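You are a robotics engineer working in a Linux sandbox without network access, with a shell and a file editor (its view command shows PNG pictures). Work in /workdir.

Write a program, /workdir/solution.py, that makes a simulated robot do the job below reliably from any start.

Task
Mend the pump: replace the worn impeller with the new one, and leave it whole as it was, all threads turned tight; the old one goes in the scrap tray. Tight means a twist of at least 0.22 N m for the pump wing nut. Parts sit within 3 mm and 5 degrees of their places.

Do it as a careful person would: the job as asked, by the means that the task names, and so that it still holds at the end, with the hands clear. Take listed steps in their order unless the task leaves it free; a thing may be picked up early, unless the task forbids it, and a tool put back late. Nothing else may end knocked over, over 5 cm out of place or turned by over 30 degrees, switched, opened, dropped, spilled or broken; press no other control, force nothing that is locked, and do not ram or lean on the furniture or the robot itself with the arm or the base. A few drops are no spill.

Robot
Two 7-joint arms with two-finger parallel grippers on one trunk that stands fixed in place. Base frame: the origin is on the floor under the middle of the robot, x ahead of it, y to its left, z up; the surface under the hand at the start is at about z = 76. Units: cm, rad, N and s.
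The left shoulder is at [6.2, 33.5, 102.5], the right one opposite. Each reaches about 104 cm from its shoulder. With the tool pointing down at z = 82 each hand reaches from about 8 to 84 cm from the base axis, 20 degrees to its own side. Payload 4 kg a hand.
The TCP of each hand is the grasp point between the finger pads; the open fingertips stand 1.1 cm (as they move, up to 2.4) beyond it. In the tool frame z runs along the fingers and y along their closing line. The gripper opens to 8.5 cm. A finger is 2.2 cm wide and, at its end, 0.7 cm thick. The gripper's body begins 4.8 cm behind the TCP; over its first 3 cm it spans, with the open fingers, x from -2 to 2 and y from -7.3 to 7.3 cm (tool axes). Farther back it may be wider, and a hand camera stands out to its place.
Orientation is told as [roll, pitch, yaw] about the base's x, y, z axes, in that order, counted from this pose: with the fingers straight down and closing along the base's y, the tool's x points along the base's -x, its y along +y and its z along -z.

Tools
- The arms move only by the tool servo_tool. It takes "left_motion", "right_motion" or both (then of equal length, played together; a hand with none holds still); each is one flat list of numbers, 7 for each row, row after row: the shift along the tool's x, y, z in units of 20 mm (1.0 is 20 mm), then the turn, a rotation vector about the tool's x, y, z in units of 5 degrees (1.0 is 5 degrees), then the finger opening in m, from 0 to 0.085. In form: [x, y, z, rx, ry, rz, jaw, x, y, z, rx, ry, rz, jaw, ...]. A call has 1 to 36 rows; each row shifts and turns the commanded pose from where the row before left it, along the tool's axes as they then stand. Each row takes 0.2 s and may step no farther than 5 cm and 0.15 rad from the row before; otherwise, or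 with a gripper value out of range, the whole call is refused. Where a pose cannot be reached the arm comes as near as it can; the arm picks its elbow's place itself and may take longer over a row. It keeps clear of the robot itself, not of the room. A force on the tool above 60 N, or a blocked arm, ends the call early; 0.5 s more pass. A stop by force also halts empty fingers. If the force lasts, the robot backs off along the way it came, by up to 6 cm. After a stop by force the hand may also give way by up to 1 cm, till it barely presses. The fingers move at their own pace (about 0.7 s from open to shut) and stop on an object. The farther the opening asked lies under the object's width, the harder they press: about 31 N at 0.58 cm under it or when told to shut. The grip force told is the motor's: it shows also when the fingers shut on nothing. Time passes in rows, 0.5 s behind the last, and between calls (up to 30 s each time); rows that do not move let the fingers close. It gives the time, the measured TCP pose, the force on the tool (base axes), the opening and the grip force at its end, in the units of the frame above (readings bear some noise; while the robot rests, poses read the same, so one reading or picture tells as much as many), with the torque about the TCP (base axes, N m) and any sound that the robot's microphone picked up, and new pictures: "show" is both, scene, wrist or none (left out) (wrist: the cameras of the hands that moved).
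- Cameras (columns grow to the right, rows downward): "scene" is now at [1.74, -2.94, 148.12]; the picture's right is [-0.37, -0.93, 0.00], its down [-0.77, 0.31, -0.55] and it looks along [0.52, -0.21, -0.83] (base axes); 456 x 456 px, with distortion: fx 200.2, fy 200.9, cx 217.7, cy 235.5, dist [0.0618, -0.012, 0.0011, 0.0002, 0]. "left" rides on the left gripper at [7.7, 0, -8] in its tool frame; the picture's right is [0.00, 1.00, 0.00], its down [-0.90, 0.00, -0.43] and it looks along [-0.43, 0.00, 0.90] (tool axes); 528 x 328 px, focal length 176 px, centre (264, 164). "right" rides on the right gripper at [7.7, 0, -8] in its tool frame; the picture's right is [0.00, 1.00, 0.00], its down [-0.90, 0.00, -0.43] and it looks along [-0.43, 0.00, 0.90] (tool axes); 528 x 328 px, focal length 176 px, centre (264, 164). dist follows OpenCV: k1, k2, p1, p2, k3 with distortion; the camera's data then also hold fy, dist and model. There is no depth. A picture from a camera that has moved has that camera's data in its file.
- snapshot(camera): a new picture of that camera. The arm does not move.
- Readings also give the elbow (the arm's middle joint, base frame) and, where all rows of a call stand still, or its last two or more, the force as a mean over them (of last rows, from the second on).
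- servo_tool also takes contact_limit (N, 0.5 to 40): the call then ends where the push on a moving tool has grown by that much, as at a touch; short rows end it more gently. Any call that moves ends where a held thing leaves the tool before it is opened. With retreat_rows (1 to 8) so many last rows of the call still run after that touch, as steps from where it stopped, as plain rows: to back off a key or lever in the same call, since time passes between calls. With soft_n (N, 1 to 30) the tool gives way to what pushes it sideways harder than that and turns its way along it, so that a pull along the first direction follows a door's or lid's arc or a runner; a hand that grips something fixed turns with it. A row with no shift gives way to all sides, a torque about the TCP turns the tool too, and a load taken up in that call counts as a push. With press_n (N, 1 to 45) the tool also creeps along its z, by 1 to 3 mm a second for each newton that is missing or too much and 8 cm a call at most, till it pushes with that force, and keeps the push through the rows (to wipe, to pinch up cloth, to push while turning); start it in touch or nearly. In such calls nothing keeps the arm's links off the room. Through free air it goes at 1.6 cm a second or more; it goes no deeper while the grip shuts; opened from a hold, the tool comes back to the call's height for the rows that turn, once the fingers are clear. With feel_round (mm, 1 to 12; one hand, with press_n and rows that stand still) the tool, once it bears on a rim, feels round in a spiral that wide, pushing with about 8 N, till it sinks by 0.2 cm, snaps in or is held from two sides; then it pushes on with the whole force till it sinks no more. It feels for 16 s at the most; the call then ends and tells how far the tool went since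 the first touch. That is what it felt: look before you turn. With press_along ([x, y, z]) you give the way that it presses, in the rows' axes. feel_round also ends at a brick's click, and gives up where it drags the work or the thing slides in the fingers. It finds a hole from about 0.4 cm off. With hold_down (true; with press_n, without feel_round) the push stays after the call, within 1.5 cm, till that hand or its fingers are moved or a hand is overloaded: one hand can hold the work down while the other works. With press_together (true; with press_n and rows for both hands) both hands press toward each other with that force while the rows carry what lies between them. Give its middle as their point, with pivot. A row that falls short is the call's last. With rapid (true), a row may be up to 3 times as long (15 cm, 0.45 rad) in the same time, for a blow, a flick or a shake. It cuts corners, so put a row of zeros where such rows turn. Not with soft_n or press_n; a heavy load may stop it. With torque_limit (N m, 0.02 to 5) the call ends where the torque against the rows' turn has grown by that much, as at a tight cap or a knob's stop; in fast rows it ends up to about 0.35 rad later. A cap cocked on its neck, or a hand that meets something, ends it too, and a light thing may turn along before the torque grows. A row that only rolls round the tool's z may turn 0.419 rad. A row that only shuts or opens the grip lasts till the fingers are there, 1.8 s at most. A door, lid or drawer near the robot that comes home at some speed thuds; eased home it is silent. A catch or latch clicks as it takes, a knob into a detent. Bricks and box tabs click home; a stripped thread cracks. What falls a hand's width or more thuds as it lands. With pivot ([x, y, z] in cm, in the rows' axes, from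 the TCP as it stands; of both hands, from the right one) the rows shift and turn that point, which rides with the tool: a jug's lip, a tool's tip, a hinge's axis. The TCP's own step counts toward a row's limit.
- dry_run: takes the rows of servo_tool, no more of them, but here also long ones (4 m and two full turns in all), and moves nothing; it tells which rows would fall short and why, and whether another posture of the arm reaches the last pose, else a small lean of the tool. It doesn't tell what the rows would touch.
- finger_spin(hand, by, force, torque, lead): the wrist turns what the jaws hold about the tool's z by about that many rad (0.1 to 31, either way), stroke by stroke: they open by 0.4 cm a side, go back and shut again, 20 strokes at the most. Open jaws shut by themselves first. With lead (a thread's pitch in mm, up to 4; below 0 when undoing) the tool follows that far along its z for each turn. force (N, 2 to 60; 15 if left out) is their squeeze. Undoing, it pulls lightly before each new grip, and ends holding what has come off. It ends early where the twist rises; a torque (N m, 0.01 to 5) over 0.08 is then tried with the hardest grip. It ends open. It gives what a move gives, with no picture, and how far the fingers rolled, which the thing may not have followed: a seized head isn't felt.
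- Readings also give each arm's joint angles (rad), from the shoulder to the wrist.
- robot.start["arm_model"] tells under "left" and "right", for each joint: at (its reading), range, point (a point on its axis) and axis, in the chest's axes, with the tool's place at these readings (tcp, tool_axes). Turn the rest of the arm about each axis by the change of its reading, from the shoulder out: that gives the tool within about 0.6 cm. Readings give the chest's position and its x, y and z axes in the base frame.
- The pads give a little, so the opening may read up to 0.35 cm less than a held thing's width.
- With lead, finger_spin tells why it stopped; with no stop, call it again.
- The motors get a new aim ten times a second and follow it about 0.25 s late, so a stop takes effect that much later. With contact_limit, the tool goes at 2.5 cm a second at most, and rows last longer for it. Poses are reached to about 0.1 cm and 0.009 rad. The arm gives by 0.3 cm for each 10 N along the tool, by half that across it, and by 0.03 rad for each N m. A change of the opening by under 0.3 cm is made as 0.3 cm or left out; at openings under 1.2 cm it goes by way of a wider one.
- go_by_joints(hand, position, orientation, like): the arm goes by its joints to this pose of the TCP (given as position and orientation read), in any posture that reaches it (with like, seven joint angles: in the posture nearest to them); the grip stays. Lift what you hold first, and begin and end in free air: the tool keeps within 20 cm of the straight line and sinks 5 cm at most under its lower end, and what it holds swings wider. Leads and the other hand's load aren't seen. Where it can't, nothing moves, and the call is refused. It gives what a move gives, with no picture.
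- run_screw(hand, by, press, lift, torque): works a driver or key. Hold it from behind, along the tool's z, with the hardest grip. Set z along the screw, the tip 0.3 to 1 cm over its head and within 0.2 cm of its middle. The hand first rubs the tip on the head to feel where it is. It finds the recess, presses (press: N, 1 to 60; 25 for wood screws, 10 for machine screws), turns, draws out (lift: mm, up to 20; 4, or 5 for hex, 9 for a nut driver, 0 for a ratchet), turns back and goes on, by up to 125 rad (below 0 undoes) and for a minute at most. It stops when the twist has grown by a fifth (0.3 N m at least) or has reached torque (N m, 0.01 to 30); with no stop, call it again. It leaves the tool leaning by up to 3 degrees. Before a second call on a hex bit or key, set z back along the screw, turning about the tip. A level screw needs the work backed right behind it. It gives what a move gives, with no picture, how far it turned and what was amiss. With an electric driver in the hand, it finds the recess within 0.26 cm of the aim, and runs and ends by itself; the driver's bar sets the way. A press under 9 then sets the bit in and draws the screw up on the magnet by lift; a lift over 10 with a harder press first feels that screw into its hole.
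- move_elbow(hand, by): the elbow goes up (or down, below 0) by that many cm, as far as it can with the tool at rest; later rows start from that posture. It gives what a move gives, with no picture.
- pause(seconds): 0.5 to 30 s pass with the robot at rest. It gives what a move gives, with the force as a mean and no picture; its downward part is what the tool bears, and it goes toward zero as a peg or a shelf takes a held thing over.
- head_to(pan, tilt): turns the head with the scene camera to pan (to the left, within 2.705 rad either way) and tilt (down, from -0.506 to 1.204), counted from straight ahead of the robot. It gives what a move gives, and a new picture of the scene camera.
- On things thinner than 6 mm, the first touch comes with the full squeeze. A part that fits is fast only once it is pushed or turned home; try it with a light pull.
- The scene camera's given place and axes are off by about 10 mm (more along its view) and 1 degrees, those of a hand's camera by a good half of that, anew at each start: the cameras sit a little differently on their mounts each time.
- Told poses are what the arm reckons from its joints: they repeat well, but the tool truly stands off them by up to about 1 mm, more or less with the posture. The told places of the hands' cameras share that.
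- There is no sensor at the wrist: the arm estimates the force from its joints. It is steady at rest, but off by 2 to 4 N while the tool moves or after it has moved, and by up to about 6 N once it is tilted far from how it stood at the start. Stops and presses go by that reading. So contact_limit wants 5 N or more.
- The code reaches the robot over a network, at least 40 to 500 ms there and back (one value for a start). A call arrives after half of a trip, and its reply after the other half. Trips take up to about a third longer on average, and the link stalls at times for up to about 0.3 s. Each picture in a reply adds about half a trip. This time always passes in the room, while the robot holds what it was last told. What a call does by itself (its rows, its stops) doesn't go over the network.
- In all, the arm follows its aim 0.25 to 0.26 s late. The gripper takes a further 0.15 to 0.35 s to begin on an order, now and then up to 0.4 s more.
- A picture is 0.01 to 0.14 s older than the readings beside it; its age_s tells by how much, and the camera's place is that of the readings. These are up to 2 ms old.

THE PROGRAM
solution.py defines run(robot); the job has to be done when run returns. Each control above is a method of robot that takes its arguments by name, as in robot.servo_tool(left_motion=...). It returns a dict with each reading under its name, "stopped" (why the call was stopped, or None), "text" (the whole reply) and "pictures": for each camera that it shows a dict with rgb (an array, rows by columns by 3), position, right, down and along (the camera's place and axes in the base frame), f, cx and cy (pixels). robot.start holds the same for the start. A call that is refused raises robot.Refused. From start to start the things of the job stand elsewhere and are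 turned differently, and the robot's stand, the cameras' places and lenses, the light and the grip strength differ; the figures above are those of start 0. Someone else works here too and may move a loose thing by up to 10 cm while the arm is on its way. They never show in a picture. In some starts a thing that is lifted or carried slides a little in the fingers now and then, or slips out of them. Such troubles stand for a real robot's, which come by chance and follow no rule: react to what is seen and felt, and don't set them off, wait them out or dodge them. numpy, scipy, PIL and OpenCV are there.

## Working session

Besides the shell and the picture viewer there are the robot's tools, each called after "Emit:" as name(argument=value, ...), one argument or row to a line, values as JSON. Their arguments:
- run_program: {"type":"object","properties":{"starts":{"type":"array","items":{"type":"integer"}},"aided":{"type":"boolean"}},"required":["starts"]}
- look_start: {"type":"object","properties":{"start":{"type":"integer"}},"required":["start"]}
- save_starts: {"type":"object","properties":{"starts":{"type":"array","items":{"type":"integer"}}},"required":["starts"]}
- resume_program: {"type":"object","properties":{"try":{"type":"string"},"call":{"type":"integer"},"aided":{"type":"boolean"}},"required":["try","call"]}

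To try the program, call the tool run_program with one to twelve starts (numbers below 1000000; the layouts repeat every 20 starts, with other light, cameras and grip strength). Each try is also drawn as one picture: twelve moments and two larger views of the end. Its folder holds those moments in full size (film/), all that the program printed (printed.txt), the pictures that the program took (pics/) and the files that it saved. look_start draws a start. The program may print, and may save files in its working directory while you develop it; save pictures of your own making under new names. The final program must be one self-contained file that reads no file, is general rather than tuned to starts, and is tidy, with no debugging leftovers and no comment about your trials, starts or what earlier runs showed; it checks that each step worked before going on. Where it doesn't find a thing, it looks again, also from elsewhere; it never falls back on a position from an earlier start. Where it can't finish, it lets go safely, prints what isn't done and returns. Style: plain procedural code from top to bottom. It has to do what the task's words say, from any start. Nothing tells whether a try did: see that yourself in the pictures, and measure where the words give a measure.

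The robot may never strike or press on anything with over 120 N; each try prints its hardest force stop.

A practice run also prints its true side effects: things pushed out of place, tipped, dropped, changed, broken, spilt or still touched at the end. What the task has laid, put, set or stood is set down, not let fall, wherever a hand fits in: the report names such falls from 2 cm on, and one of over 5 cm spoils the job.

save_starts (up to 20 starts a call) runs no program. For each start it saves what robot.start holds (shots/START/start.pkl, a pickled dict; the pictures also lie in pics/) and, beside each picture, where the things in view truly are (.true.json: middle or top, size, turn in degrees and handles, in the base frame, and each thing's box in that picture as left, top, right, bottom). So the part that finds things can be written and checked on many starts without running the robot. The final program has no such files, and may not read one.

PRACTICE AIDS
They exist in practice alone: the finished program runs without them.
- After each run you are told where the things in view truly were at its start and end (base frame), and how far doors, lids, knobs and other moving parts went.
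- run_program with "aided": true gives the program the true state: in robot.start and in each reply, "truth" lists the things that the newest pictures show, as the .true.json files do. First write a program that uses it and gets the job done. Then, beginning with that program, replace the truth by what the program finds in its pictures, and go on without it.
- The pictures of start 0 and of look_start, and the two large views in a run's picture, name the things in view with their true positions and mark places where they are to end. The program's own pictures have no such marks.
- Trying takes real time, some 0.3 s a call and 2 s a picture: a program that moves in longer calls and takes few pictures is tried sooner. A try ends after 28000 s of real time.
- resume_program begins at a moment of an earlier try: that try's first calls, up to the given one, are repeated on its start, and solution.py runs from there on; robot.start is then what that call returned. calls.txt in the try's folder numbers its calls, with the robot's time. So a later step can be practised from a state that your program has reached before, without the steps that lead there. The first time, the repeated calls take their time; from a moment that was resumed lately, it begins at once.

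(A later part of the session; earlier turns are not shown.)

```bash
cd /workdir; cat dev/e6.py; echo ------; cat dev/e8.py; echo ------; cat dev/e10.py; cat dev/mont.py
```

```text
PI = np.pi
def unscrew(c):
    move([c[0], c[1], 97], jaw=4.4, quiet=True)
    move([c[0], c[1], 97], Y(-PI), quiet=True)
    move([c[0], c[1], 92.7], step=2, rest=1, quiet=True)
    ang = PI / 2
    for k in range(16):
        r = servo('right', still(2.5) + roll(-ang, -0.1 * ang / 2 / PI, 2.5) + still(2.5), quiet=True)
        if k >= 11:
            z0, f0 = r['right_position'][2], r['right_force'][2]
            r = servo('right', [[0, 0, -0.125, 0, 0, 0, .025]] + still(2.5, 2), quiet=True)
            print(k, 'pull dz %.2f dF %.1f' % (r['right_position'][2] - z0, r['right_force'][2] - f0), r['right_position'], r['right_width'])
            if r['right_position'][2] - z0 > 0.15 and r['right_force'][2] - f0 > -3: break
            servo('right', [[0, 0, 0.125, 0, 0, 0, .025]], quiet=True)
        ang = PI
        servo('right', still(4.4) + roll(PI, 0, 4.4), quiet=True)
    r = move([None, None, 96.5], step=1, show='wrist', tag='nut off'); truth(r, 'nut')
def park(x, y, zc, jaw, name, yaw):
    move([None, None, 97], quiet=True)
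    move([x, y, 97], Y(yaw), quiet=True)
    move([x, y, zc + 1.0], show='wrist', quiet=True, tag='park ' + name)
    r = move([x, y, zc - 0.6], step=0.2, contact_limit=5, tag='down')
    r = grip(jaw, show='wrist', tag='parked ' + name, quiet=True); truth(r, name)
    move([x, y, zc + 4], show='wrist', quiet=True, tag='parked+4 ' + name)
    move([x, y, 97], show='wrist', quiet=True, tag='parked97 ' + name)
def job(robot):
    c = np.array(things(robot.start, 'cover')[0]['centre'])
    move([42, 30, 108], Y(0), h='left', quiet=True)
    joints('right', [46, -26, 112], Y(-np.pi / 2), [-0.1, 0.4, -0.4, 1.2, 0.15, 1.55, 1.2])
    unscrew(c + [0, 6.8, 0]); park(58, c[1] + 17, 78.7, 4.6, 'nut', -PI / 2)
    unscrew(c - [0, 6.8, 0]); park(53, c[1] + 17, 78.7, 4.6, 'nut', -PI / 2)
    move([c[0], c[1], 97], jaw=6.5, quiet=True)
    move([c[0], c[1], 97], Y(-PI), show='wrist', tag='cover', quiet=True)
    move([c[0], c[1], 92.6], show='wrist', tag='cover', quiet=True)
    grip(4.0, show='wrist', tag='cover held')
    r = move([None, None, 93.1], step=0.2, rest=2, show='wrist', tag='cover lift'); truth(r, 'cover')
    r = move([None, None, 97], step=1, rest=2, show='wrist', tag='cover up'); truth(r, 'cover')
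    park(43, c[1] + 25, 78.6, 6.5, 'cover', -PI)
    move([c[0], c[1], 97], jaw=4, show='wrist', tag='open', quiet=True)
    r = move([c[0] - 7.7, c[1], 94], show='wrist', tag='open'); truth(r, 'worn', 'sump')
    r = move([c[0], c[1], 94], show='wrist', tag='open')
------
PI = np.pi; D = np.radians
def tr(r, n, near=None):
    ts = things(r, n)
    if near is not None: ts.sort(key=lambda t: np.hypot(*(np.array(t['centre'][:2]) - near[:2])))
    t = ts[0]; return '%s %s yaw %s tilt %s z %s' % (n, t['centre'], t['yaw'], t['tilt'], t['foot_top_z'])
def brief(r): return '%s F %s w %s %s' % (r['right_position'], r['right_force'], r['right_width'], 'STOP' if r['stopped'] else '')
def job(robot):
    c = np.array([53.05, -17.58, 0])
    S['jawright'] = 4
    move([c[0], c[1], 91.5], Y(-PI), jaw=3.2, step=1, quiet=True)
    grip(0, quiet=True)
    move([None, None, 98], step=1, quiet=True)
    move([49.2, -40.5, 98], quiet=True); move([49.2, -40.5, 81.2], quiet=True)
    r = move([49.2, -40.5, 79.8], step=0.2, contact_limit=5, quiet=True)
    grip(4, quiet=True); move([None, None, 98], quiet=True)
    move([39.8, -21.4, 98], Y(-PI / 2), quiet=True); move([39.8, -21.4, 98], Y(0), quiet=True)
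    move([39.8, -21.4, 84], quiet=True, show='wrist', tag='new imp')
    move([39.8, -21.4, 80.2], quiet=True, show='wrist', tag='new imp')
    r = grip(0, show='wrist', tag='new held')
    r = move([None, None, 97], show='wrist', tag='new up', quiet=True); print(tr(r, 'new'))
    move([c[0], c[1], 97], Y(-PI / 2), quiet=True)
    y0 = D(-12 - 180)
    for dx, dy, da in [(0, 0, 0), (.1, 0, 0), (-.2, 0, 0), (0, .2, 0), (0, 0, 5), (0, 0, -10), (0, 0, 20), (0, -.3, 0), (0, 0, 0)]:
        r = move([c[0] + dx, c[1] + dy, 94.5], Y(y0 + D(da)), quiet=True, show='wrist', tag='imp over'); a = tr(r, 'new')
        r = move([None, None, 91.0], step=0.25, contact_limit=6, quiet=True, show='wrist', tag='imp in')
        print((dx, dy, da), a, '\n     ->', brief(r), tr(r, 'new'), things(r, 'sump')[0]['centre'], things(r, 'sump')[0]['yaw'])
        if (dx, dy, da) != (0, 0, 0) or S.get('again'): pass
        S['n'] = S.get('n', 0) + 1
        if S['n'] < 9: move([None, None, 94.5], step=1, quiet=True)
    r = grip(4, show='wrist', quiet=True, tag='imp seated'); print(tr(r, 'new'))
    move([None, None, 97], quiet=True, show='wrist', tag='imp seated')
    move([43.1, 7.5, 97], Y(-PI), jaw=6.8, quiet=True, show='wrist', tag='cover on table')
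    move([43.1, 7.5, 79.1], quiet=True, show='wrist', tag='cover on table'); grip(0, quiet=True)
    r = move([None, None, 97], show='wrist', tag='cover up', quiet=True); print(tr(r, 'cover'))
    move([c[0], c[1], 97], quiet=True, show='wrist', tag='cover over')
    S['n'] = 0
    for dx, dy, da in [(0, 0, 0), (.1, 0, 0), (-.2, 0, 0), (0, .2, 0), (0, 0, 1.5), (0, -.3, 0), (0, 0, 0)]:
        r = move([c[0] + dx, c[1] + dy, 94.5], Y(-PI + D(da)), quiet=True, show='wrist', tag='cover over'); a = tr(r, 'cover')
        r = move([None, None, 92.0], step=0.25, contact_limit=6, quiet=True, show='wrist', tag='cover in')
        print((dx, dy, da), a, '\n     ->', brief(r), tr(r, 'cover'), things(r, 'sump')[0]['centre'], things(r, 'sump')[0]['yaw'])
        S['n'] += 1
        if S['n'] < 7: move([None, None, 94.5], step=1, quiet=True)
    r = grip(6.8, show='wrist', quiet=True, tag='cover seated'); print(tr(r, 'cover'))
    move([None, None, 97], quiet=True, show='wrist', tag='cover seated')
    move([53.1, -0.4, 97], Y(D(-79)), jaw=4.6, quiet=True, show='wrist', tag='nut on table')
    move([53.1, -0.4, 78.7], quiet=True, show='wrist', tag='nut on table'); r = grip(2.5, show='wrist', tag='nut held')
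    r = move([None, None, 97], show='wrist', tag='nut up', quiet=True); print(tr(r, 'nut', np.array([53, 0])))
    r = move([c[0], c[1] - 6.8, 95], Y(-PI / 2), show='wrist', tag='nut over'); print(tr(r, 'nut', c))
------
def job(robot):
    c = np.array([53.03, -24.36, 0]); h = 'right'
    S['jawright'] = 2.5
    S['cmdright'] = np.array([53.05, -24.38, 95]), Y(-PI / 2)
    r = move([c[0], c[1], 94.0], quiet=True)
    r = move([None, None, 92.9], step=0.15, contact_limit=5, quiet=True)
    r = servo(h, roll(PI, 0.05, 2.5), press_n=4, quiet=True, show='wrist'); print('turn', brief(r), tr(r, 'nut', c))
    for k in range(11):
        r = servo(h, still(4.4) + roll(-PI, 0, 4.4) + still(4.4) + still(2.5, 2) + roll(PI, 0.05, 2.5), quiet=True, show='wrist' if k > 7 else 'none')
        if k > 7: print(k, brief(r), tr(r, 'nut', c), r['right_joint angles'])
    servo(h, still(4.4) + roll(-PI, 0, 4.4) + still(4.4) + still(0, 2), quiet=True)
    T0 = S['r']['right_wrist_torque'][2]
    for i in range(18):
        r = servo(h, roll(0.2, 0, 0) + still(0, 2), quiet=True, show='wrist'); print('more', brief(r), tr(r, 'nut', c)[20:], things(r, 'sump')[0]['yaw'])
        if r['right_wrist_torque'][2] < T0 - 0.45 or r['right_width'] < 3.2: break
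    r = servo(h, still(4.6) + still(4.6, 3), quiet=True, show='wrist'); print('open', brief(r), tr(r, 'nut', c))
    move([None, None, 97], quiet=True)
    move([58.2, -0.5, 97], Y(D(-170)), jaw=3, quiet=True, show='wrist', tag='nut on table')
    move([58.2, -0.5, 78.7], quiet=True, show='wrist', tag='nut on table'); r = grip(0, show='wrist', tag='nut flat held')
    r = move([None, None, 97], show='wrist', tag='nut flat up', quiet=True); print(tr(r, 'nut', np.array([58, 0])))
    c = c + [0, 13.6, 0]
    r = move([c[0], c[1], 94.5], Y(-PI / 2), show='wrist', tag='nut flat over'); print(tr(r, 'nut', c))
    t = sorted(things(r, 'nut'), key=lambda t: -t['centre'][2])[0]['centre']
    r = move([2 * c[0] - t[0], 2 * c[1] - t[1], 94.0], quiet=True)
    r = move([None, None, 92.9], step=0.15, contact_limit=5, quiet=True, show='wrist'); print('down', brief(r), tr(r, 'nut', c))
    r = servo(h, roll(PI, 0.05, 0), press_n=4, quiet=True, show='wrist'); print('turn', brief(r), tr(r, 'nut', c))
    for k in range(10):
        r = servo(h, still(4.4) + roll(-PI, 0, 4.4) + still(4.4) + still(0, 2) + roll(PI, 0.05, 0), quiet=True, show='wrist' if k in (0, 1, 9) else 'none')
        if k in (0, 1, 9): print(k, brief(r), tr(r, 'nut', c))
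    r = servo(h, still(4.4) + roll(-PI, 0, 4.4) + still(4.4), quiet=True)
    r = keep(robot.finger_spin(hand=h, by=12, force=15, torque=0.35, lead=1.0)); rep(h, r, 'spin')
    r = keep(robot.snapshot(camera='right')); print(tr(r, 'nut', c))
import sys,cv2,numpy as np
# mont.py out scale cols files...
out,sc,cols=sys.argv[1],float(sys.argv[2]),int(sys.argv[3])
ims=[]
for f in sys.argv[4:]:
    crop=None
    if ':' in f:
        f,c=f.split(':'); crop=[int(v) for v in c.split(',')]
    im=cv2.imread(f)
    if crop: im=im[crop[1]:crop[3],crop[0]:crop[2]]
    im=cv2.resize(im,None,fx=sc,fy=sc,interpolation=cv2.INTER_CUBIC)
    cv2.putText(im,'/'.join(f.split('/')[1:]).replace('/pics',''),(3,12),0,0.4,(0,255,255),1)
    ims.append(im)
H=max(i.shape[0] for i in ims);W=max(i.shape[1] for i in ims)
ims=[cv2.copyMakeBorder(i,0,H-i.shape[0],0,W-i.shape[1],0) for i in ims]
while len(ims)%cols: ims.append(np.zeros_like(ims[0]))
cv2.imwrite(out,np.vstack([np.hstack(ims[r:r+cols]) for r in range(0,len(ims),cols)]))
```

```bash
cd /workdir; python3 - <<'E'
import pickle,glob,json
for d in sorted(glob.glob('runs/*/shots.pkl')):
    s=pickle.load(open(d,'rb'))
    print(d,len(s))
    if '006' in d and 'start0' not in d: continue
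    print('  ',[(i,x['tag'],x['cam'][0]) for i,x in enumerate(s)])
s=pickle.load(open('runs/006_start0/shots.pkl','rb'))
print(s[-1]['pic'].keys()); print({k:v for k,v in s[-1]['pic'].items() if k!='rgb'})
for t in s[-1]['r']['truth']: print(t)
E
```

```text
runs/006_start0/shots.pkl 8
   [(0, 'start', 's'), (1, 'start', 'r'), (2, 'start', 'l'), (3, 'over', 'r'), (4, 'cal', 'r'), (5, 'cal', 'r'), (6, 'cal', 'r'), (7, 'cal', 'r')]
runs/006_start11/shots.pkl 8
runs/006_start12/shots.pkl 8
runs/006_start14/shots.pkl 8
runs/006_start17/shots.pkl 8
runs/006_start2/shots.pkl 8
runs/007_start0/shots.pkl 25
   [(0, 'start', 's'), (1, 'start', 'r'), (2, 'start', 'l'), (3, 'nut off', 'r'), (4, 'park nut', 'r'), (5, 'parked nut', 'r'), (6, 'parked+4 nut', 'r'), (7, 'parked97 nut', 'r'), (8, 'nut off', 'r'), (9, 'park nut', 'r'), (10, 'parked nut', 'r'), (11, 'parked+4 nut', 'r'), (12, 'parked97 nut', 'r'), (13, 'cover', 'r'), (14, 'cover', 'r'), (15, 'cover held', 'r'), (16, 'cover lift', 'r'), (17, 'cover up', 'r'), (18, 'park cover', 'r'), (19, 'parked cover', 'r'), (20, 'parked+4 cover', 'r'), (21, 'parked97 cover', 'r'), (22, 'open', 'r'), (23, 'open', 'r'), (24, 'open', 'r')]
runs/008_start0/shots.pkl 15
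   [(0, 'start', 'r'), (1, 'hub held', 'r'), (2, 'pull', 'r'), (3, 'pull', 'r'), (4, 'out', 'r'), (5, 'over tray', 'r'), (6, 'over tray', 'r'), (7, 'in tray', 'r'), (8, 'in tray', 'r'), (9, 'in tray', 'r'), (10, 'shaft', 'r'), (11, 'shaft', 'r'), (12, 'shaft', 'r'), (13, 'shaft', 'r'), (14, 'shaft', 'r')]
runs/009_start0/shots.pkl 50
   [(0, 'start', 'r'), (1, 'new imp', 'r'), (2, 'new imp', 'r'), (3, 'new held', 'r'), (4, 'new up', 'r'), (5, 'imp over', 'r'), (6, 'imp in', 'r'), (7, 'imp over', 'r'), (8, 'imp in', 'r'), (9, 'imp over', 'r'), (10, 'imp in', 'r'), (11, 'imp over', 'r'), (12, 'imp in', 'r'), (13, 'imp over', 'r'), (14, 'imp in', 'r'), (15, 'imp over', 'r'), (16, 'imp in', 'r'), (17, 'imp over', 'r'), (18, 'imp in', 'r'), (19, 'imp over', 'r'), (20, 'imp in', 'r'), (21, 'imp over', 'r'), (22, 'imp in', 'r'), (23, 'imp seated', 'r'), (24, 'imp seated', 'r'), (25, 'cover on table', 'r'), (26, 'cover on table', 'r'), (27, 'cover up', 'r'), (28, 'cover over', 'r'), (29, 'cover over', 'r'), (30, 'cover in', 'r'), (31, 'cover over', 'r'), (32, 'cover in', 'r'), (33, 'cover over', 'r'), (34, 'cover in', 'r'), (35, 'cover over', 'r'), (36, 'cover in', 'r'), (37, 'cover over', 'r'), (38, 'cover in', 'r'), (39, 'cover over', 'r'), (40, 'cover in', 'r'), (41, 'cover over', 'r'), (42, 'cover in', 'r'), (43, 'cover seated', 'r'), (44, 'cover seated', 'r'), (45, 'nut on table', 'r'), (46, 'nut on table', 'r'), (47, 'nut held', 'r'), (48, 'nut up', 'r'), (49, 'nut over', 'r')]
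runs/010_start0/shots.pkl 34
   [(0, 'start', 'r'), (1, 'nut over', 'r'), (2, 'nut on', 'r'), (3, '', 'r'), (4, '', 'r'), (5, '', 'r'), (6, '', 'r'), (7, 'nut over', 'r'), (8, 'nut on', 'r'), (9, '', 'r'), (10, '', 'r'), (11, '', 'r'), (12, '', 'r'), (13, 'nut over', 'r'), (14, 'nut on', 'r'), (15, '', 'r'), (16, '', 'r'), (17, '', 'r'), (18, '', 'r'), (19, 'nut over', 'r'), (20, 'nut on', 'r'), (21, '', 'r'), (22, '', 'r'), (23, '', 'r'), (24, '', 'r'), (25, 'nut over', 'r'), (26, 'nut on', 'r'), (27, '', 'r'), (28, '', 'r'), (29, '', 'r'), (30, '', 'r'), (31, '', 'r'), (32, '', 'r'), (33, '', 'r')]
runs/011_start0/shots.pkl 22
   [(0, 'start', 'r'), (1, '', 'r'), (2, '', 'r'), (3, '', 'r'), (4, '', 'r'), (5, '', 'r'), (6, '', 'r'), (7, '', 'r'), (8, '', 'r'), (9, '', 'r'), (10, '', 'r'), (11, 'nut on table', 'r'), (12, 'nut on table', 'r'), (13, 'nut flat held', 'r'), (14, 'nut flat up', 'r'), (15, 'nut flat over', 'r'), (16, '', 'r'), (17, '', 'r'), (18, '', 'r'), (19, '', 'r'), (20, '', 'r'), (21, '', 'r')]
dict_keys(['position', 'right', 'down', 'along', 'f', 'cx', 'cy', 'age_s', 'rgb'])
{'position': array([ 53.03, -25.3 , 105.01]), 'right': array([-1.    , -0.002 , -0.0017]), 'down': array([-0.0026,  0.9016,  0.4326]), 'along': array([ 7.000e-04,  4.326e-01, -9.016e-01]), 'f': 176.0, 'cx': 264.0, 'cy': 164.0, 'age_s': 0.043}
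{'name': 'new impeller', 'centre': [39.8, -21.4, 77.4], 'size': [7.2, 7.2, 2.8], 'yaw': -78.0, 'tilt': 0, 'foot_top_z': [76.0, 78.8]}
{'name': 'strainer cover', 'centre': [53.0, -17.5, 90.8], 'size': [15.8, 12.4, 2.6], 'yaw': -90.0, 'tilt': 0, 'foot_top_z': [89.5, 92.1]}
{'name': 'pump wing nut', 'centre': [53.0, -10.7, 90.9], 'size': [3.5, 1.3, 1.8], 'yaw': -90.0, 'tilt': 0, 'foot_top_z': [90.0, 91.8]}
{'name': 'pump wing nut', 'centre': [53.0, -24.3, 90.9], 'size': [3.5, 1.3, 1.8], 'yaw': -90.0, 'tilt': 0, 'foot_top_z': [90.0, 91.8]}
{'name': 'worn impeller', 'centre': [53.0, -17.5, 88.7], 'size': [7.2, 7.2, 2.8], 'yaw': -90.0, 'tilt': 0, 'foot_top_z': [87.3, 90.1]}
{'name': 'scrap tray', 'top': [49.2, -40.5, 76.4], 'size': [12.0, 9.4], 'yaw': 88.0}
{'name': 'spare sump pump', 'centre': [54.3, -17.5, 83.4], 'size': [15.8, 15.0, 14.8], 'yaw': -90.0, 'tilt': 0, 'foot_top_z': [76.0, 90.8]}
{'name': 'pump leaflet', 'centre': [73.9, 1.8, 89.3], 'size': [42.0, 19.3, 26.5], 'yaw': -91.0, 'tilt': 0, 'foot_top_z': [76.0, 102.5]}
{'name': 'scrap tray', 'centre': [49.2, -40.5, 77.1], 'size': [13.0, 10.5, 2.2], 'yaw': 88.0, 'tilt': 0, 'foot_top_z': [76.0, 78.2]}
{'name': 'seed tin', 'centre': [73.3, 21.0, 123.4], 'size': [4.6, 6.2, 1.4], 'yaw': -87.0, 'tilt': 0, 'foot_top_z': [122.7, 124.1]}
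{'name': 'can press ram', 'centre': [78.8, -25.0, 121.1], 'moves': 'slides', 'axis': [0.0, 0.0, -1.0], 'now': -0.0, 'shut_open': [0.0, 13.0]}
{'name': 'plant label', 'centre': [74.2, 12.0, 122.8], 'size': [1.6, 8.2, 0.2], 'yaw': -87.0, 'tilt': 0, 'foot_top_z': [122.7, 122.9]}
{'name': 'sunflower drawer', 'centre': [75.6, 19.7, 123.9], 'handles': [[67.3, 19.7, 123.8]], 'moves': 'slides', 'axis': [-1.0, 0.0, 0.0], 'now': 0.0, 'shut_open': [0.0, 11.2]}
{'name': 'labels drawer', 'centre': [75.6, 9.2, 123.9], 'handles': [[67.3, 9.2, 123.8]], 'moves': 'slides', 'axis': [-1.0, 0.0, 0.0], 'now': 0.0, 'shut_open': [0.0, 11.2]}
{'name': 'oily rag', 'centre': [58.0, 43.9, 76.7], 'corners': [[69.6, 32.0, 76.3], [70.2, 55.7, 76.5], [45.7, 55.1, 76.5], [45.9, 34.3, 76.3]], 'top_z': 79.3, 'own_corners': [[45.7, 55.1, 76.5], [45.9, 34.3, 76.3], [69.6, 32.0, 76.3], [70.2, 55.7, 76.5]], 'lies_open': 0.85}
{'name': 'seed tin', 'centre': [73.3, 21.0, 135.8], 'size': [4.6, 6.2, 1.4], 'yaw': -91.0, 'tilt': 0, 'foot_top_z': [135.1, 136.5]}
```

View /workdir/start0/pics/000_scene.png

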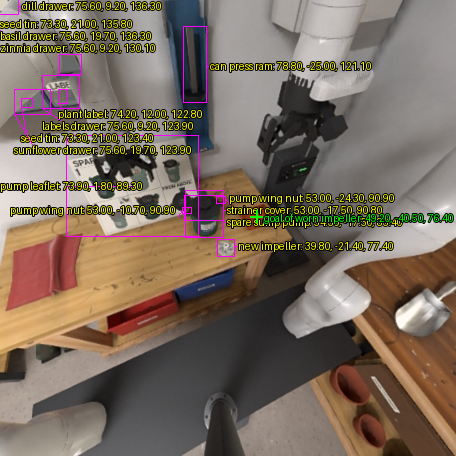

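```bash
cd /workdir; mkdir -p dev/img; cat > dev/dump.py <<'E'
import pickle,glob,cv2,sys,os
for d in sys.argv[1:]:
    s=pickle.load(open(f'runs/{d}/shots.pkl','rb'))
    os.makedirs(f'dev/img/{d}',exist_ok=True)
    for i,x in enumerate(s): cv2.imwrite(f'dev/img/{d}/{i:02d}.png',x['pic']['rgb'][...,::-1])
E
python3 dev/dump.py $(ls runs | grep -E '^0(0[6-9]|1)'); python3 dev/mont.py dev/a.png 1.5 2 dev/img/006_start0/0{3,4,5,6,7}.png dev/img/006_start2/03.png
```

```text
(no output)
```

View /workdir/dev/a.png

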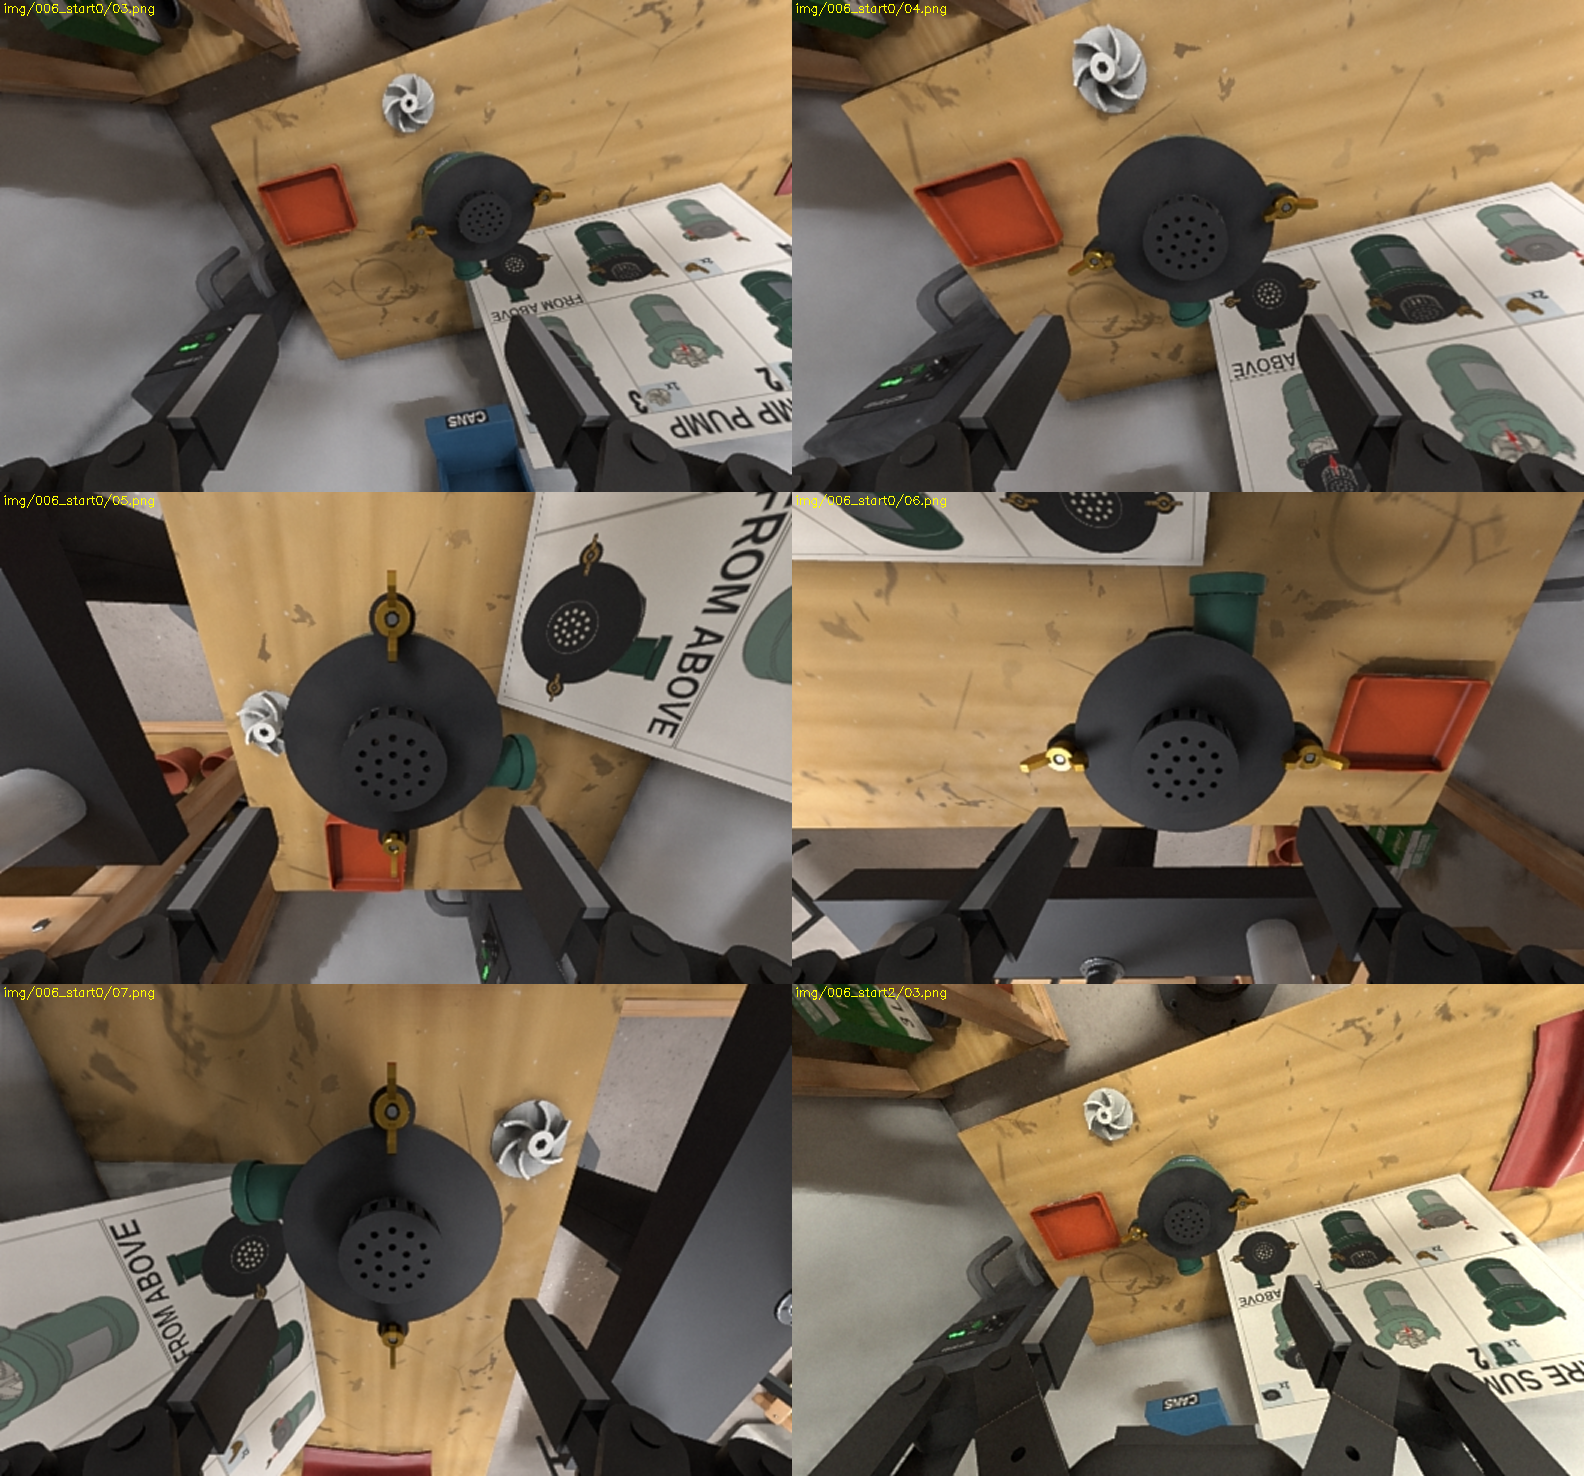

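```bash
cd /workdir; python3 - <<'E'
import pickle,numpy as np
from scipy.spatial.transform import Rotation as Rot
DOWN=np.diag([-1.,1,-1])
for n in range(20):
    s=pickle.load(open(f'shots/{n}/start.pkl','rb'))
    p=s['pictures']['right']; R=Rot.from_euler('xyz',s['right_orientation']).as_matrix()@DOWN; t=np.array(s['right_position'])
    print(n,np.round(R.T@(p['position']-t),1),np.round(R.T@p['along'],2),np.round(R.T@p['right'],2),p['f'],p['cx'],p['cy'],p['rgb'].shape,[k for k in p if k not in('position','right','down','along','f','cx','cy','rgb')], s['right_position'],s['right_orientation'], s['left_position'], s['pictures']['scene']['rgb'].shape, round(s['pictures']['scene']['f']))
E
python3 dev/mont.py dev/a.png 1.5 2 dev/img/006_start{2,11,12,14,17}/06.png dev/img/006_start11/03.png
```

```text
0 [ 7.7 -0.1 -8. ] [-0.43  0.    0.9 ] [-0.  1. -0.] 176.0 264.0 164.0 (328, 528, 3) ['age_s'] [33.52, -31.45, 120.4] [0.0, 0.0, 0.001] [54.27, 2.53, 107.6] (456, 456, 3) 200
1 [ 7.7 -0.1 -8. ] [-0.43  0.    0.9 ] [0. 1. 0.] 176.0 264.0 164.0 (328, 528, 3) ['age_s'] [32.18, -32.88, 119.26] [0.002, -0.002, 0.0] [37.41, -3.9, 110.14] (456, 456, 3) 205
2 [ 7.7 -0.1 -8. ] [-0.43  0.    0.9 ] [ 0.  1. -0.] 176.0 264.0 164.0 (328, 528, 3) ['age_s'] [35.81, -50.63, 116.76] [0.0, 0.0, 0.0] [54.36, -0.05, 107.64] (456, 456, 3) 193
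3 [ 7.8 -0.1 -8. ] [-0.43  0.    0.9 ] [-0.  1. -0.] 176.0 264.0 164.0 (328, 528, 3) ['age_s'] [34.04, -42.41, 119.18] [-0.002, -0.001, -0.002] [45.8, -4.46, 115.03] (456, 456, 3) 171
4 [ 7.6 -0.  -8. ] [-0.43 -0.    0.9 ] [-0.  1.  0.] 176.0 264.0 164.0 (328, 528, 3) ['age_s'] [37.4, -39.42, 117.83] [-0.002, 0.002, 0.003] [54.32, 1.44, 107.61] (456, 456, 3) 232
5 [ 7.7 -0.1 -8. ] [-0.43 -0.    0.9 ] [0. 1. 0.] 176.0 264.0 164.0 (328, 528, 3) ['age_s'] [34.44, -30.57, 119.45] [-0.002, 0.0, -0.001] [54.33, 1.46, 107.66] (456, 456, 3) 177
6 [ 7.8  0.1 -8. ] [-0.43 -0.    0.9 ] [0. 1. 0.] 176.0 264.0 164.0 (328, 528, 3) ['age_s'] [43.53, -46.88, 114.72] [0.0, 0.0, 0.0] [45.55, -6.74, 111.31] (456, 456, 3) 200
7 [ 7.6 -0.  -8. ] [-0.43 -0.    0.9 ] [0. 1. 0.] 176.0 264.0 164.0 (328, 528, 3) ['age_s'] [37.32, -39.57, 119.31] [0.0, -0.002, 0.0] [37.23, 5.6, 116.69] (456, 456, 3) 206
8 [ 7.6  0.1 -8. ] [-0.43 -0.    0.9 ] [-0.  1.  0.] 176.0 264.0 164.0 (328, 528, 3) ['age_s'] [32.85, -32.17, 120.58] [0.0, 0.0, -0.002] [45.97, -1.55, 115.0] (456, 456, 3) 235
9 [ 7.6  0.1 -8. ] [-0.43 -0.    0.9 ] [-0.  1.  0.] 176.0 264.0 164.0 (328, 528, 3) ['age_s'] [39.22, -48.95, 113.1] [0.0, -0.002, 0.0] [54.22, -3.76, 107.64] (456, 456, 3) 188
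10 [ 7.8  0.1 -8. ] [-0.43  0.    0.9 ] [ 0.  1. -0.] 176.0 264.0 164.0 (328, 528, 3) ['age_s'] [42.84, -45.76, 114.93] [-0.002, 0.0, 0.0] [45.98, 0.06, 115.31] (456, 456, 3) 171
11 [ 7.6 -0.1 -8. ] [-0.43 -0.    0.9 ] [-0.  1.  0.] 176.0 264.0 164.0 (328, 528, 3) ['age_s'] [43.39, -45.22, 110.86] [0.0, 0.0, 0.002] [54.3, -2.75, 107.64] (456, 456, 3) 175
12 [ 7.7  0.1 -8. ] [-0.43 -0.    0.9 ] [-0.  1.  0.] 176.0 264.0 164.0 (328, 528, 3) ['age_s'] [40.46, -36.34, 115.74] [0.001, -0.002, -0.002] [54.31, -1.62, 107.61] (456, 456, 3) 175
13 [ 7.7 -0.1 -8. ] [-0.43  0.    0.9 ] [-0.  1. -0.] 176.0 264.0 164.0 (328, 528, 3) ['age_s'] [39.87, -42.4, 109.78] [0.002, 0.0, 0.0] [54.15, -3.92, 107.64] (456, 456, 3) 180
14 [ 7.6  0.  -8. ] [-0.43 -0.    0.9 ] [-0.  1.  0.] 176.0 264.0 164.0 (328, 528, 3) ['age_s'] [32.48, -43.56, 119.79] [0.0, 0.0, 0.0] [45.49, -6.7, 107.71] (456, 456, 3) 207
15 [ 7.6  0.1 -8. ] [-0.43  0.    0.9 ] [ 0.  1. -0.] 176.0 264.0 164.0 (328, 528, 3) ['age_s'] [36.49, -40.22, 117.65] [0.0, 0.0, 0.002] [46.0, -0.46, 115.66] (456, 456, 3) 215
16 [ 7.6  0.  -8. ] [-0.43  0.    0.9 ] [-0.  1. -0.] 176.0 264.0 164.0 (328, 528, 3) ['age_s'] [40.64, -47.73, 115.39] [0.0, -0.002, 0.002] [54.3, -0.44, 110.58] (456, 456, 3) 181
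17 [ 7.8 -0.  -8. ] [-0.43  0.    0.9 ] [-0.  1. -0.] 176.0 264.0 164.0 (328, 528, 3) ['age_s'] [44.0, -57.15, 110.91] [0.0, -0.002, 0.0] [54.22, -2.34, 107.63] (456, 456, 3) 214
18 [ 7.7  0.1 -7.9] [-0.43 -0.    0.9 ] [-0.  1. -0.] 176.0 264.0 164.0 (328, 528, 3) ['age_s'] [41.47, -43.11, 115.04] [0.0, 0.0, -0.002] [54.29, 2.81, 107.58] (456, 456, 3) 180
19 [ 7.6  0.1 -8. ] [-0.43 -0.    0.9 ] [0. 1. 0.] 176.0 264.0 164.0 (328, 528, 3) ['age_s'] [40.37, -44.33, 111.87] [0.0, 0.0, 0.0] [54.0, -6.04, 107.59] (456, 456, 3) 200
```

View /workdir/dev/a.png

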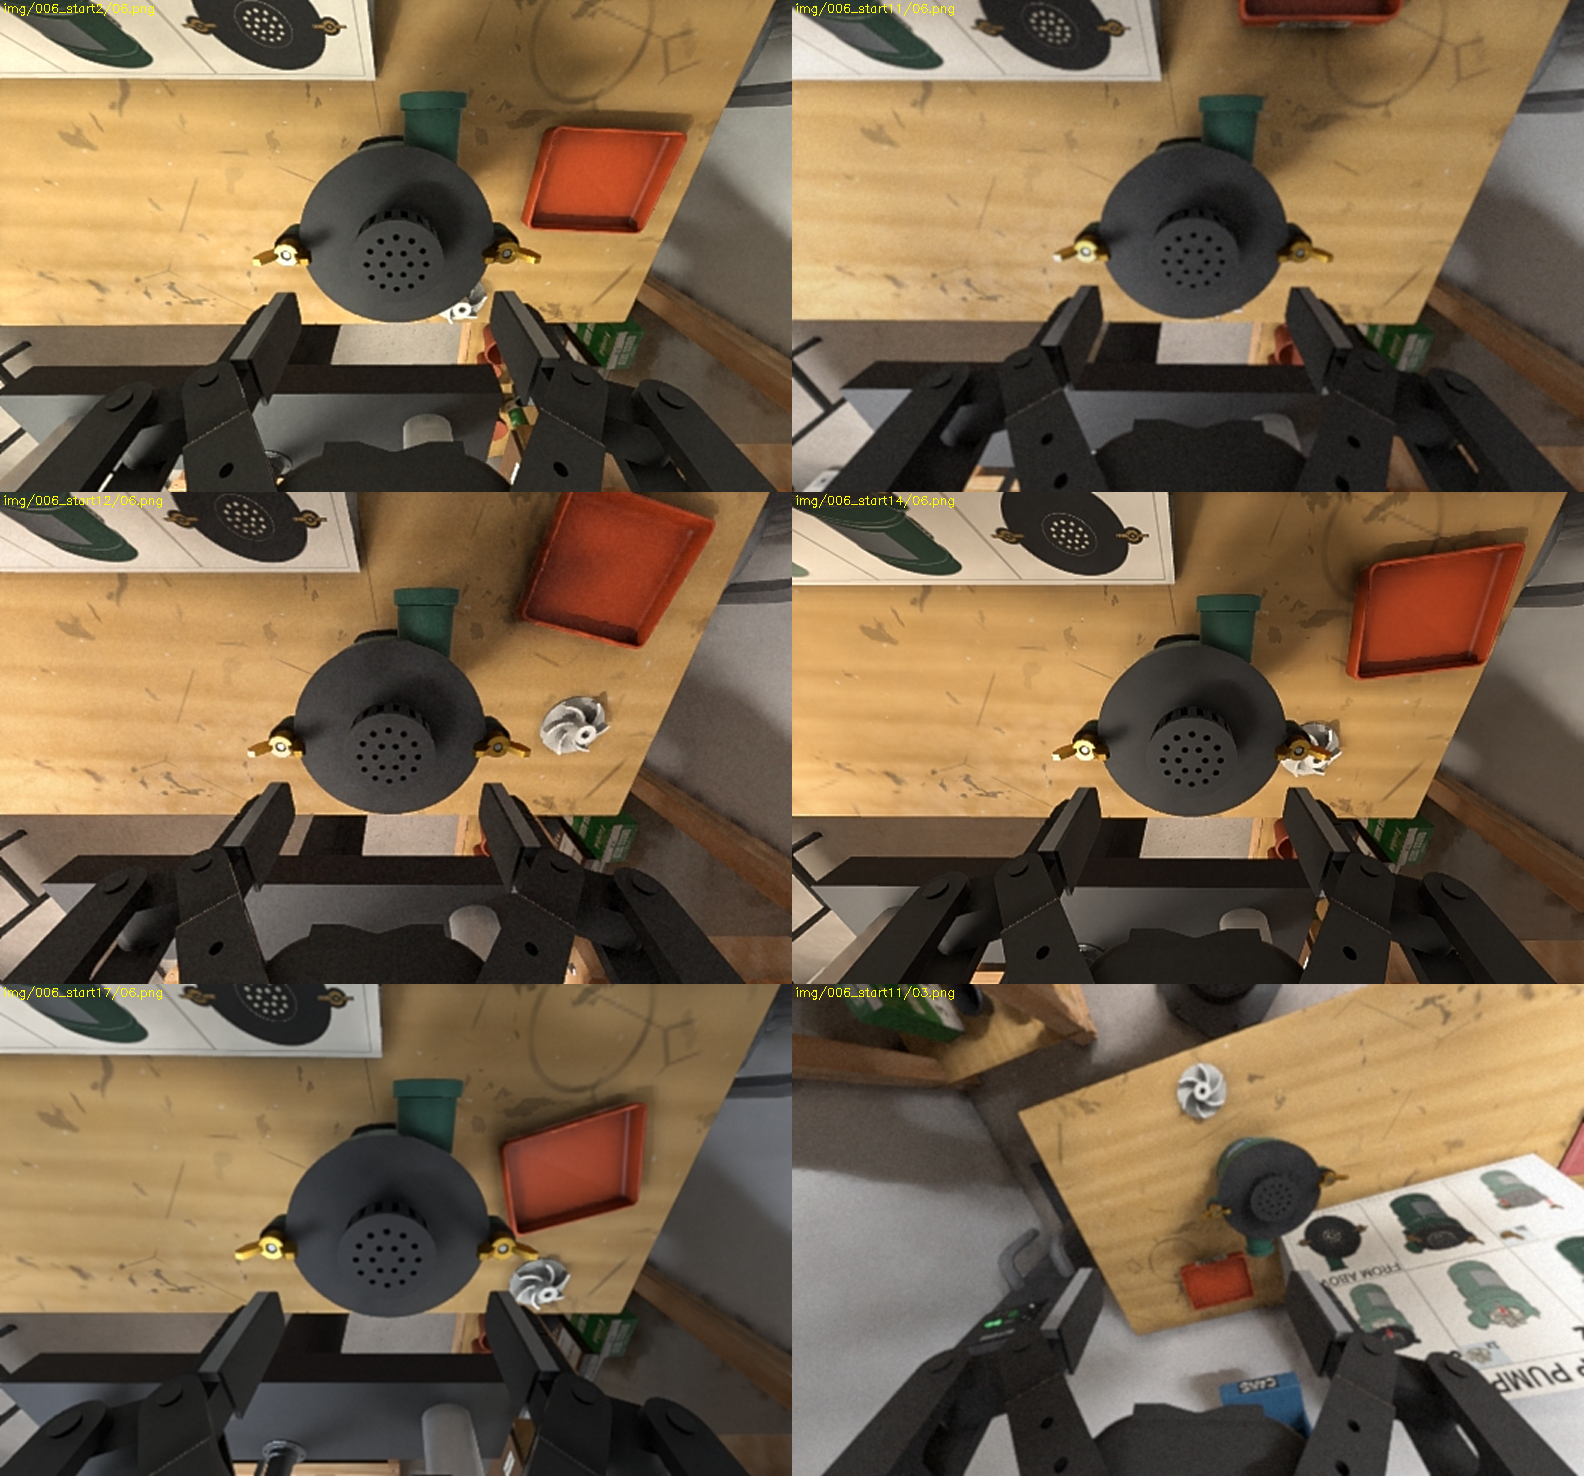

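```bash
cd /workdir; I=dev/img; python3 dev/mont.py dev/a.png 3 3 $I/007_start0/05.png:184,120,344,260 $I/007_start0/06.png:184,90,344,230 $I/007_start0/12.png:184,60,344,200 $I/011_start0/11.png:184,60,344,200 $I/011_start0/12.png:184,130,344,270 $I/011_start0/13.png:184,130,344,270 $I/011_start0/14.png:184,130,344,270 $I/011_start0/15.png:184,130,344,270 $I/011_start0/16.png:184,130,344,270  $I/009_start0/47.png:184,130,344,270 $I/009_start0/49.png:184,130,344,270 $I/011_start0/21.png:184,130,344,270
```

```text
(no output)
```

View /workdir/dev/a.png

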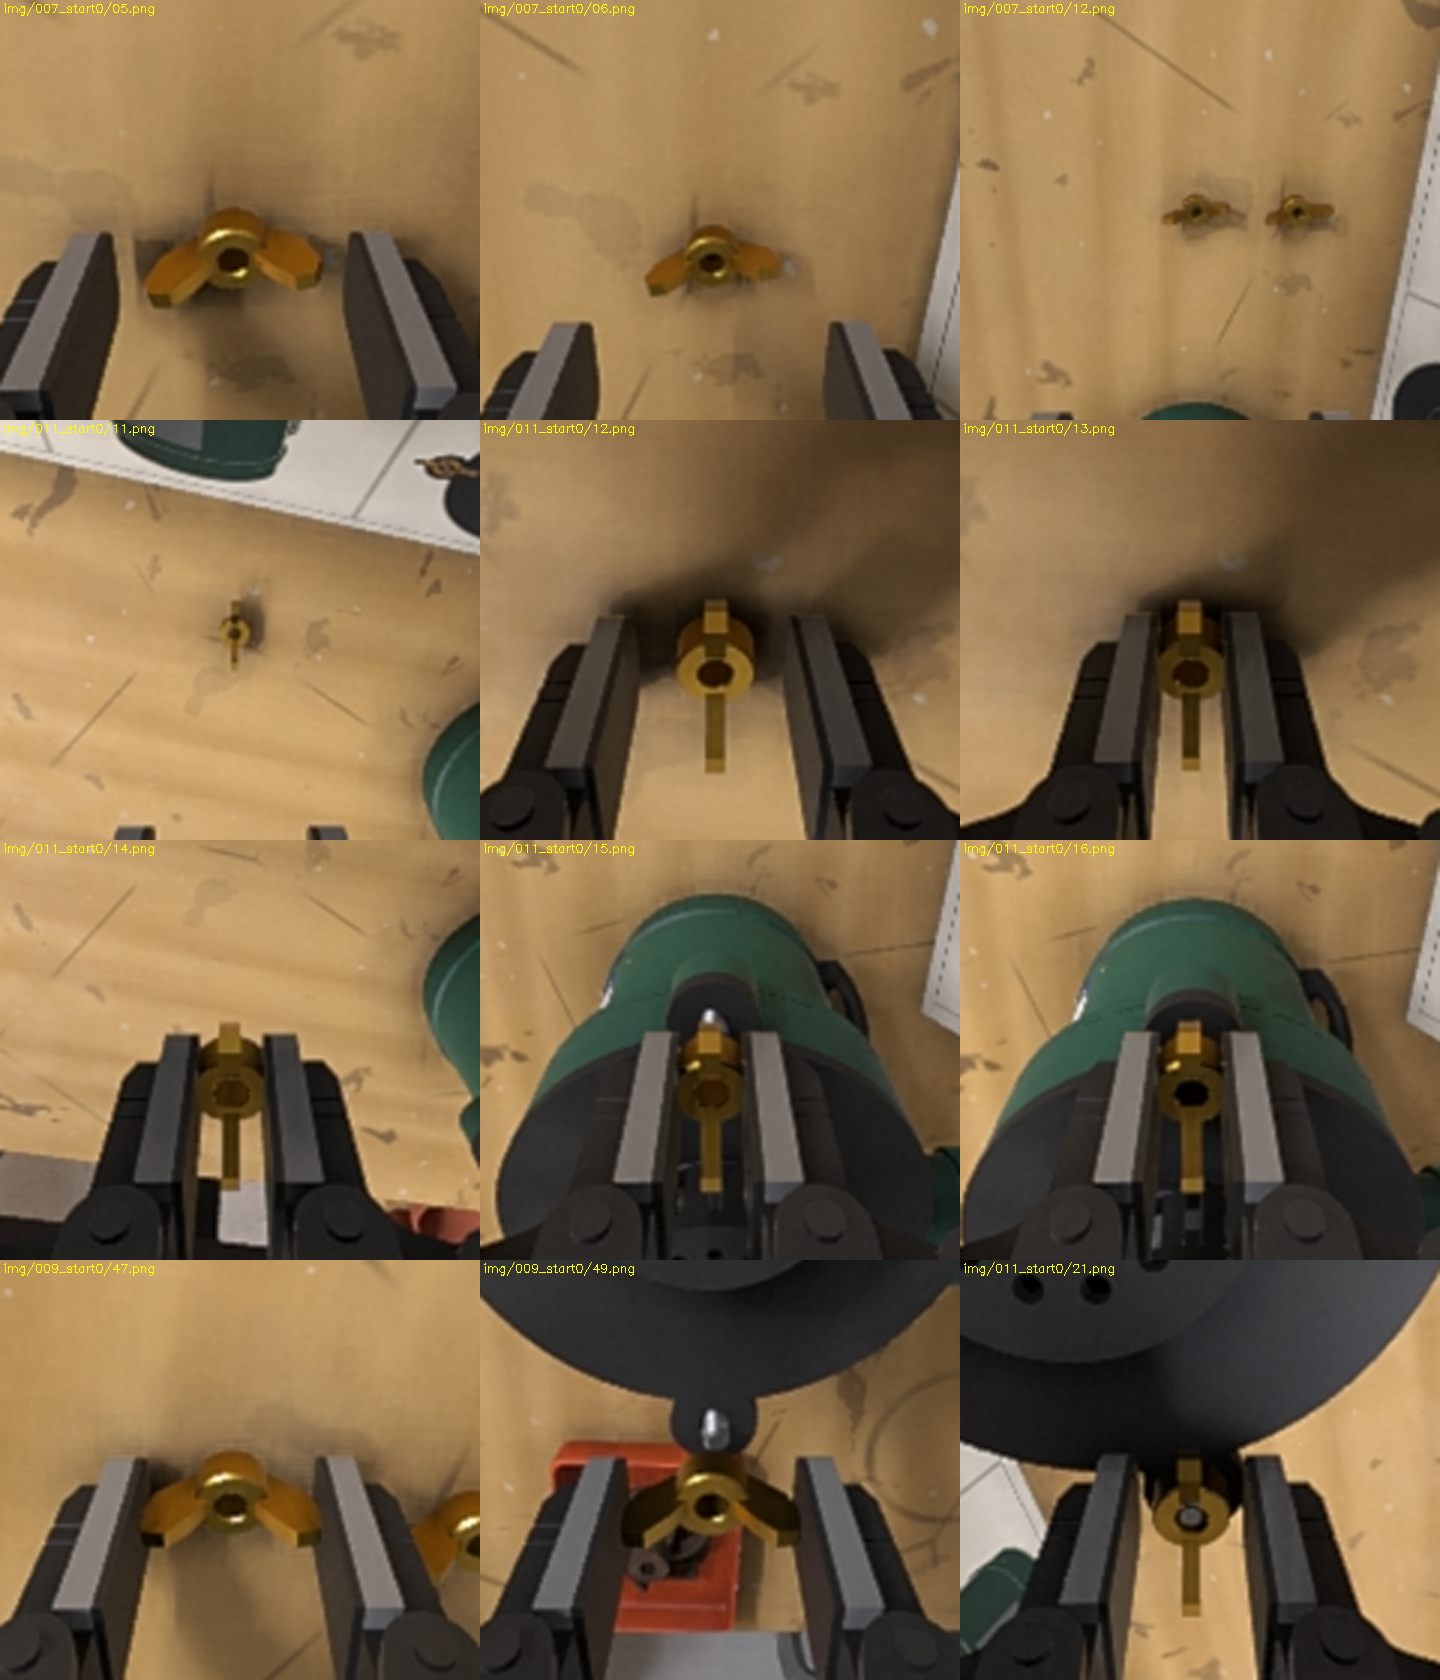

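```bash
cd /workdir; I=dev/img; python3 dev/mont.py dev/a.png 2 3 $I/007_start0/23.png:134,0,394,260 $I/008_start0/11.png:134,0,394,260 $I/008_start0/13.png:134,0,394,260 $I/009_start0/01.png:134,40,394,300 $I/009_start0/05.png:134,40,394,300 $I/009_start0/24.png:134,0,394,260 $I/009_start0/25.png:134,0,394,260 $I/009_start0/27.png:134,60,394,320 $I/009_start0/44.png:134,0,394,260
```

```text
(no output)
```

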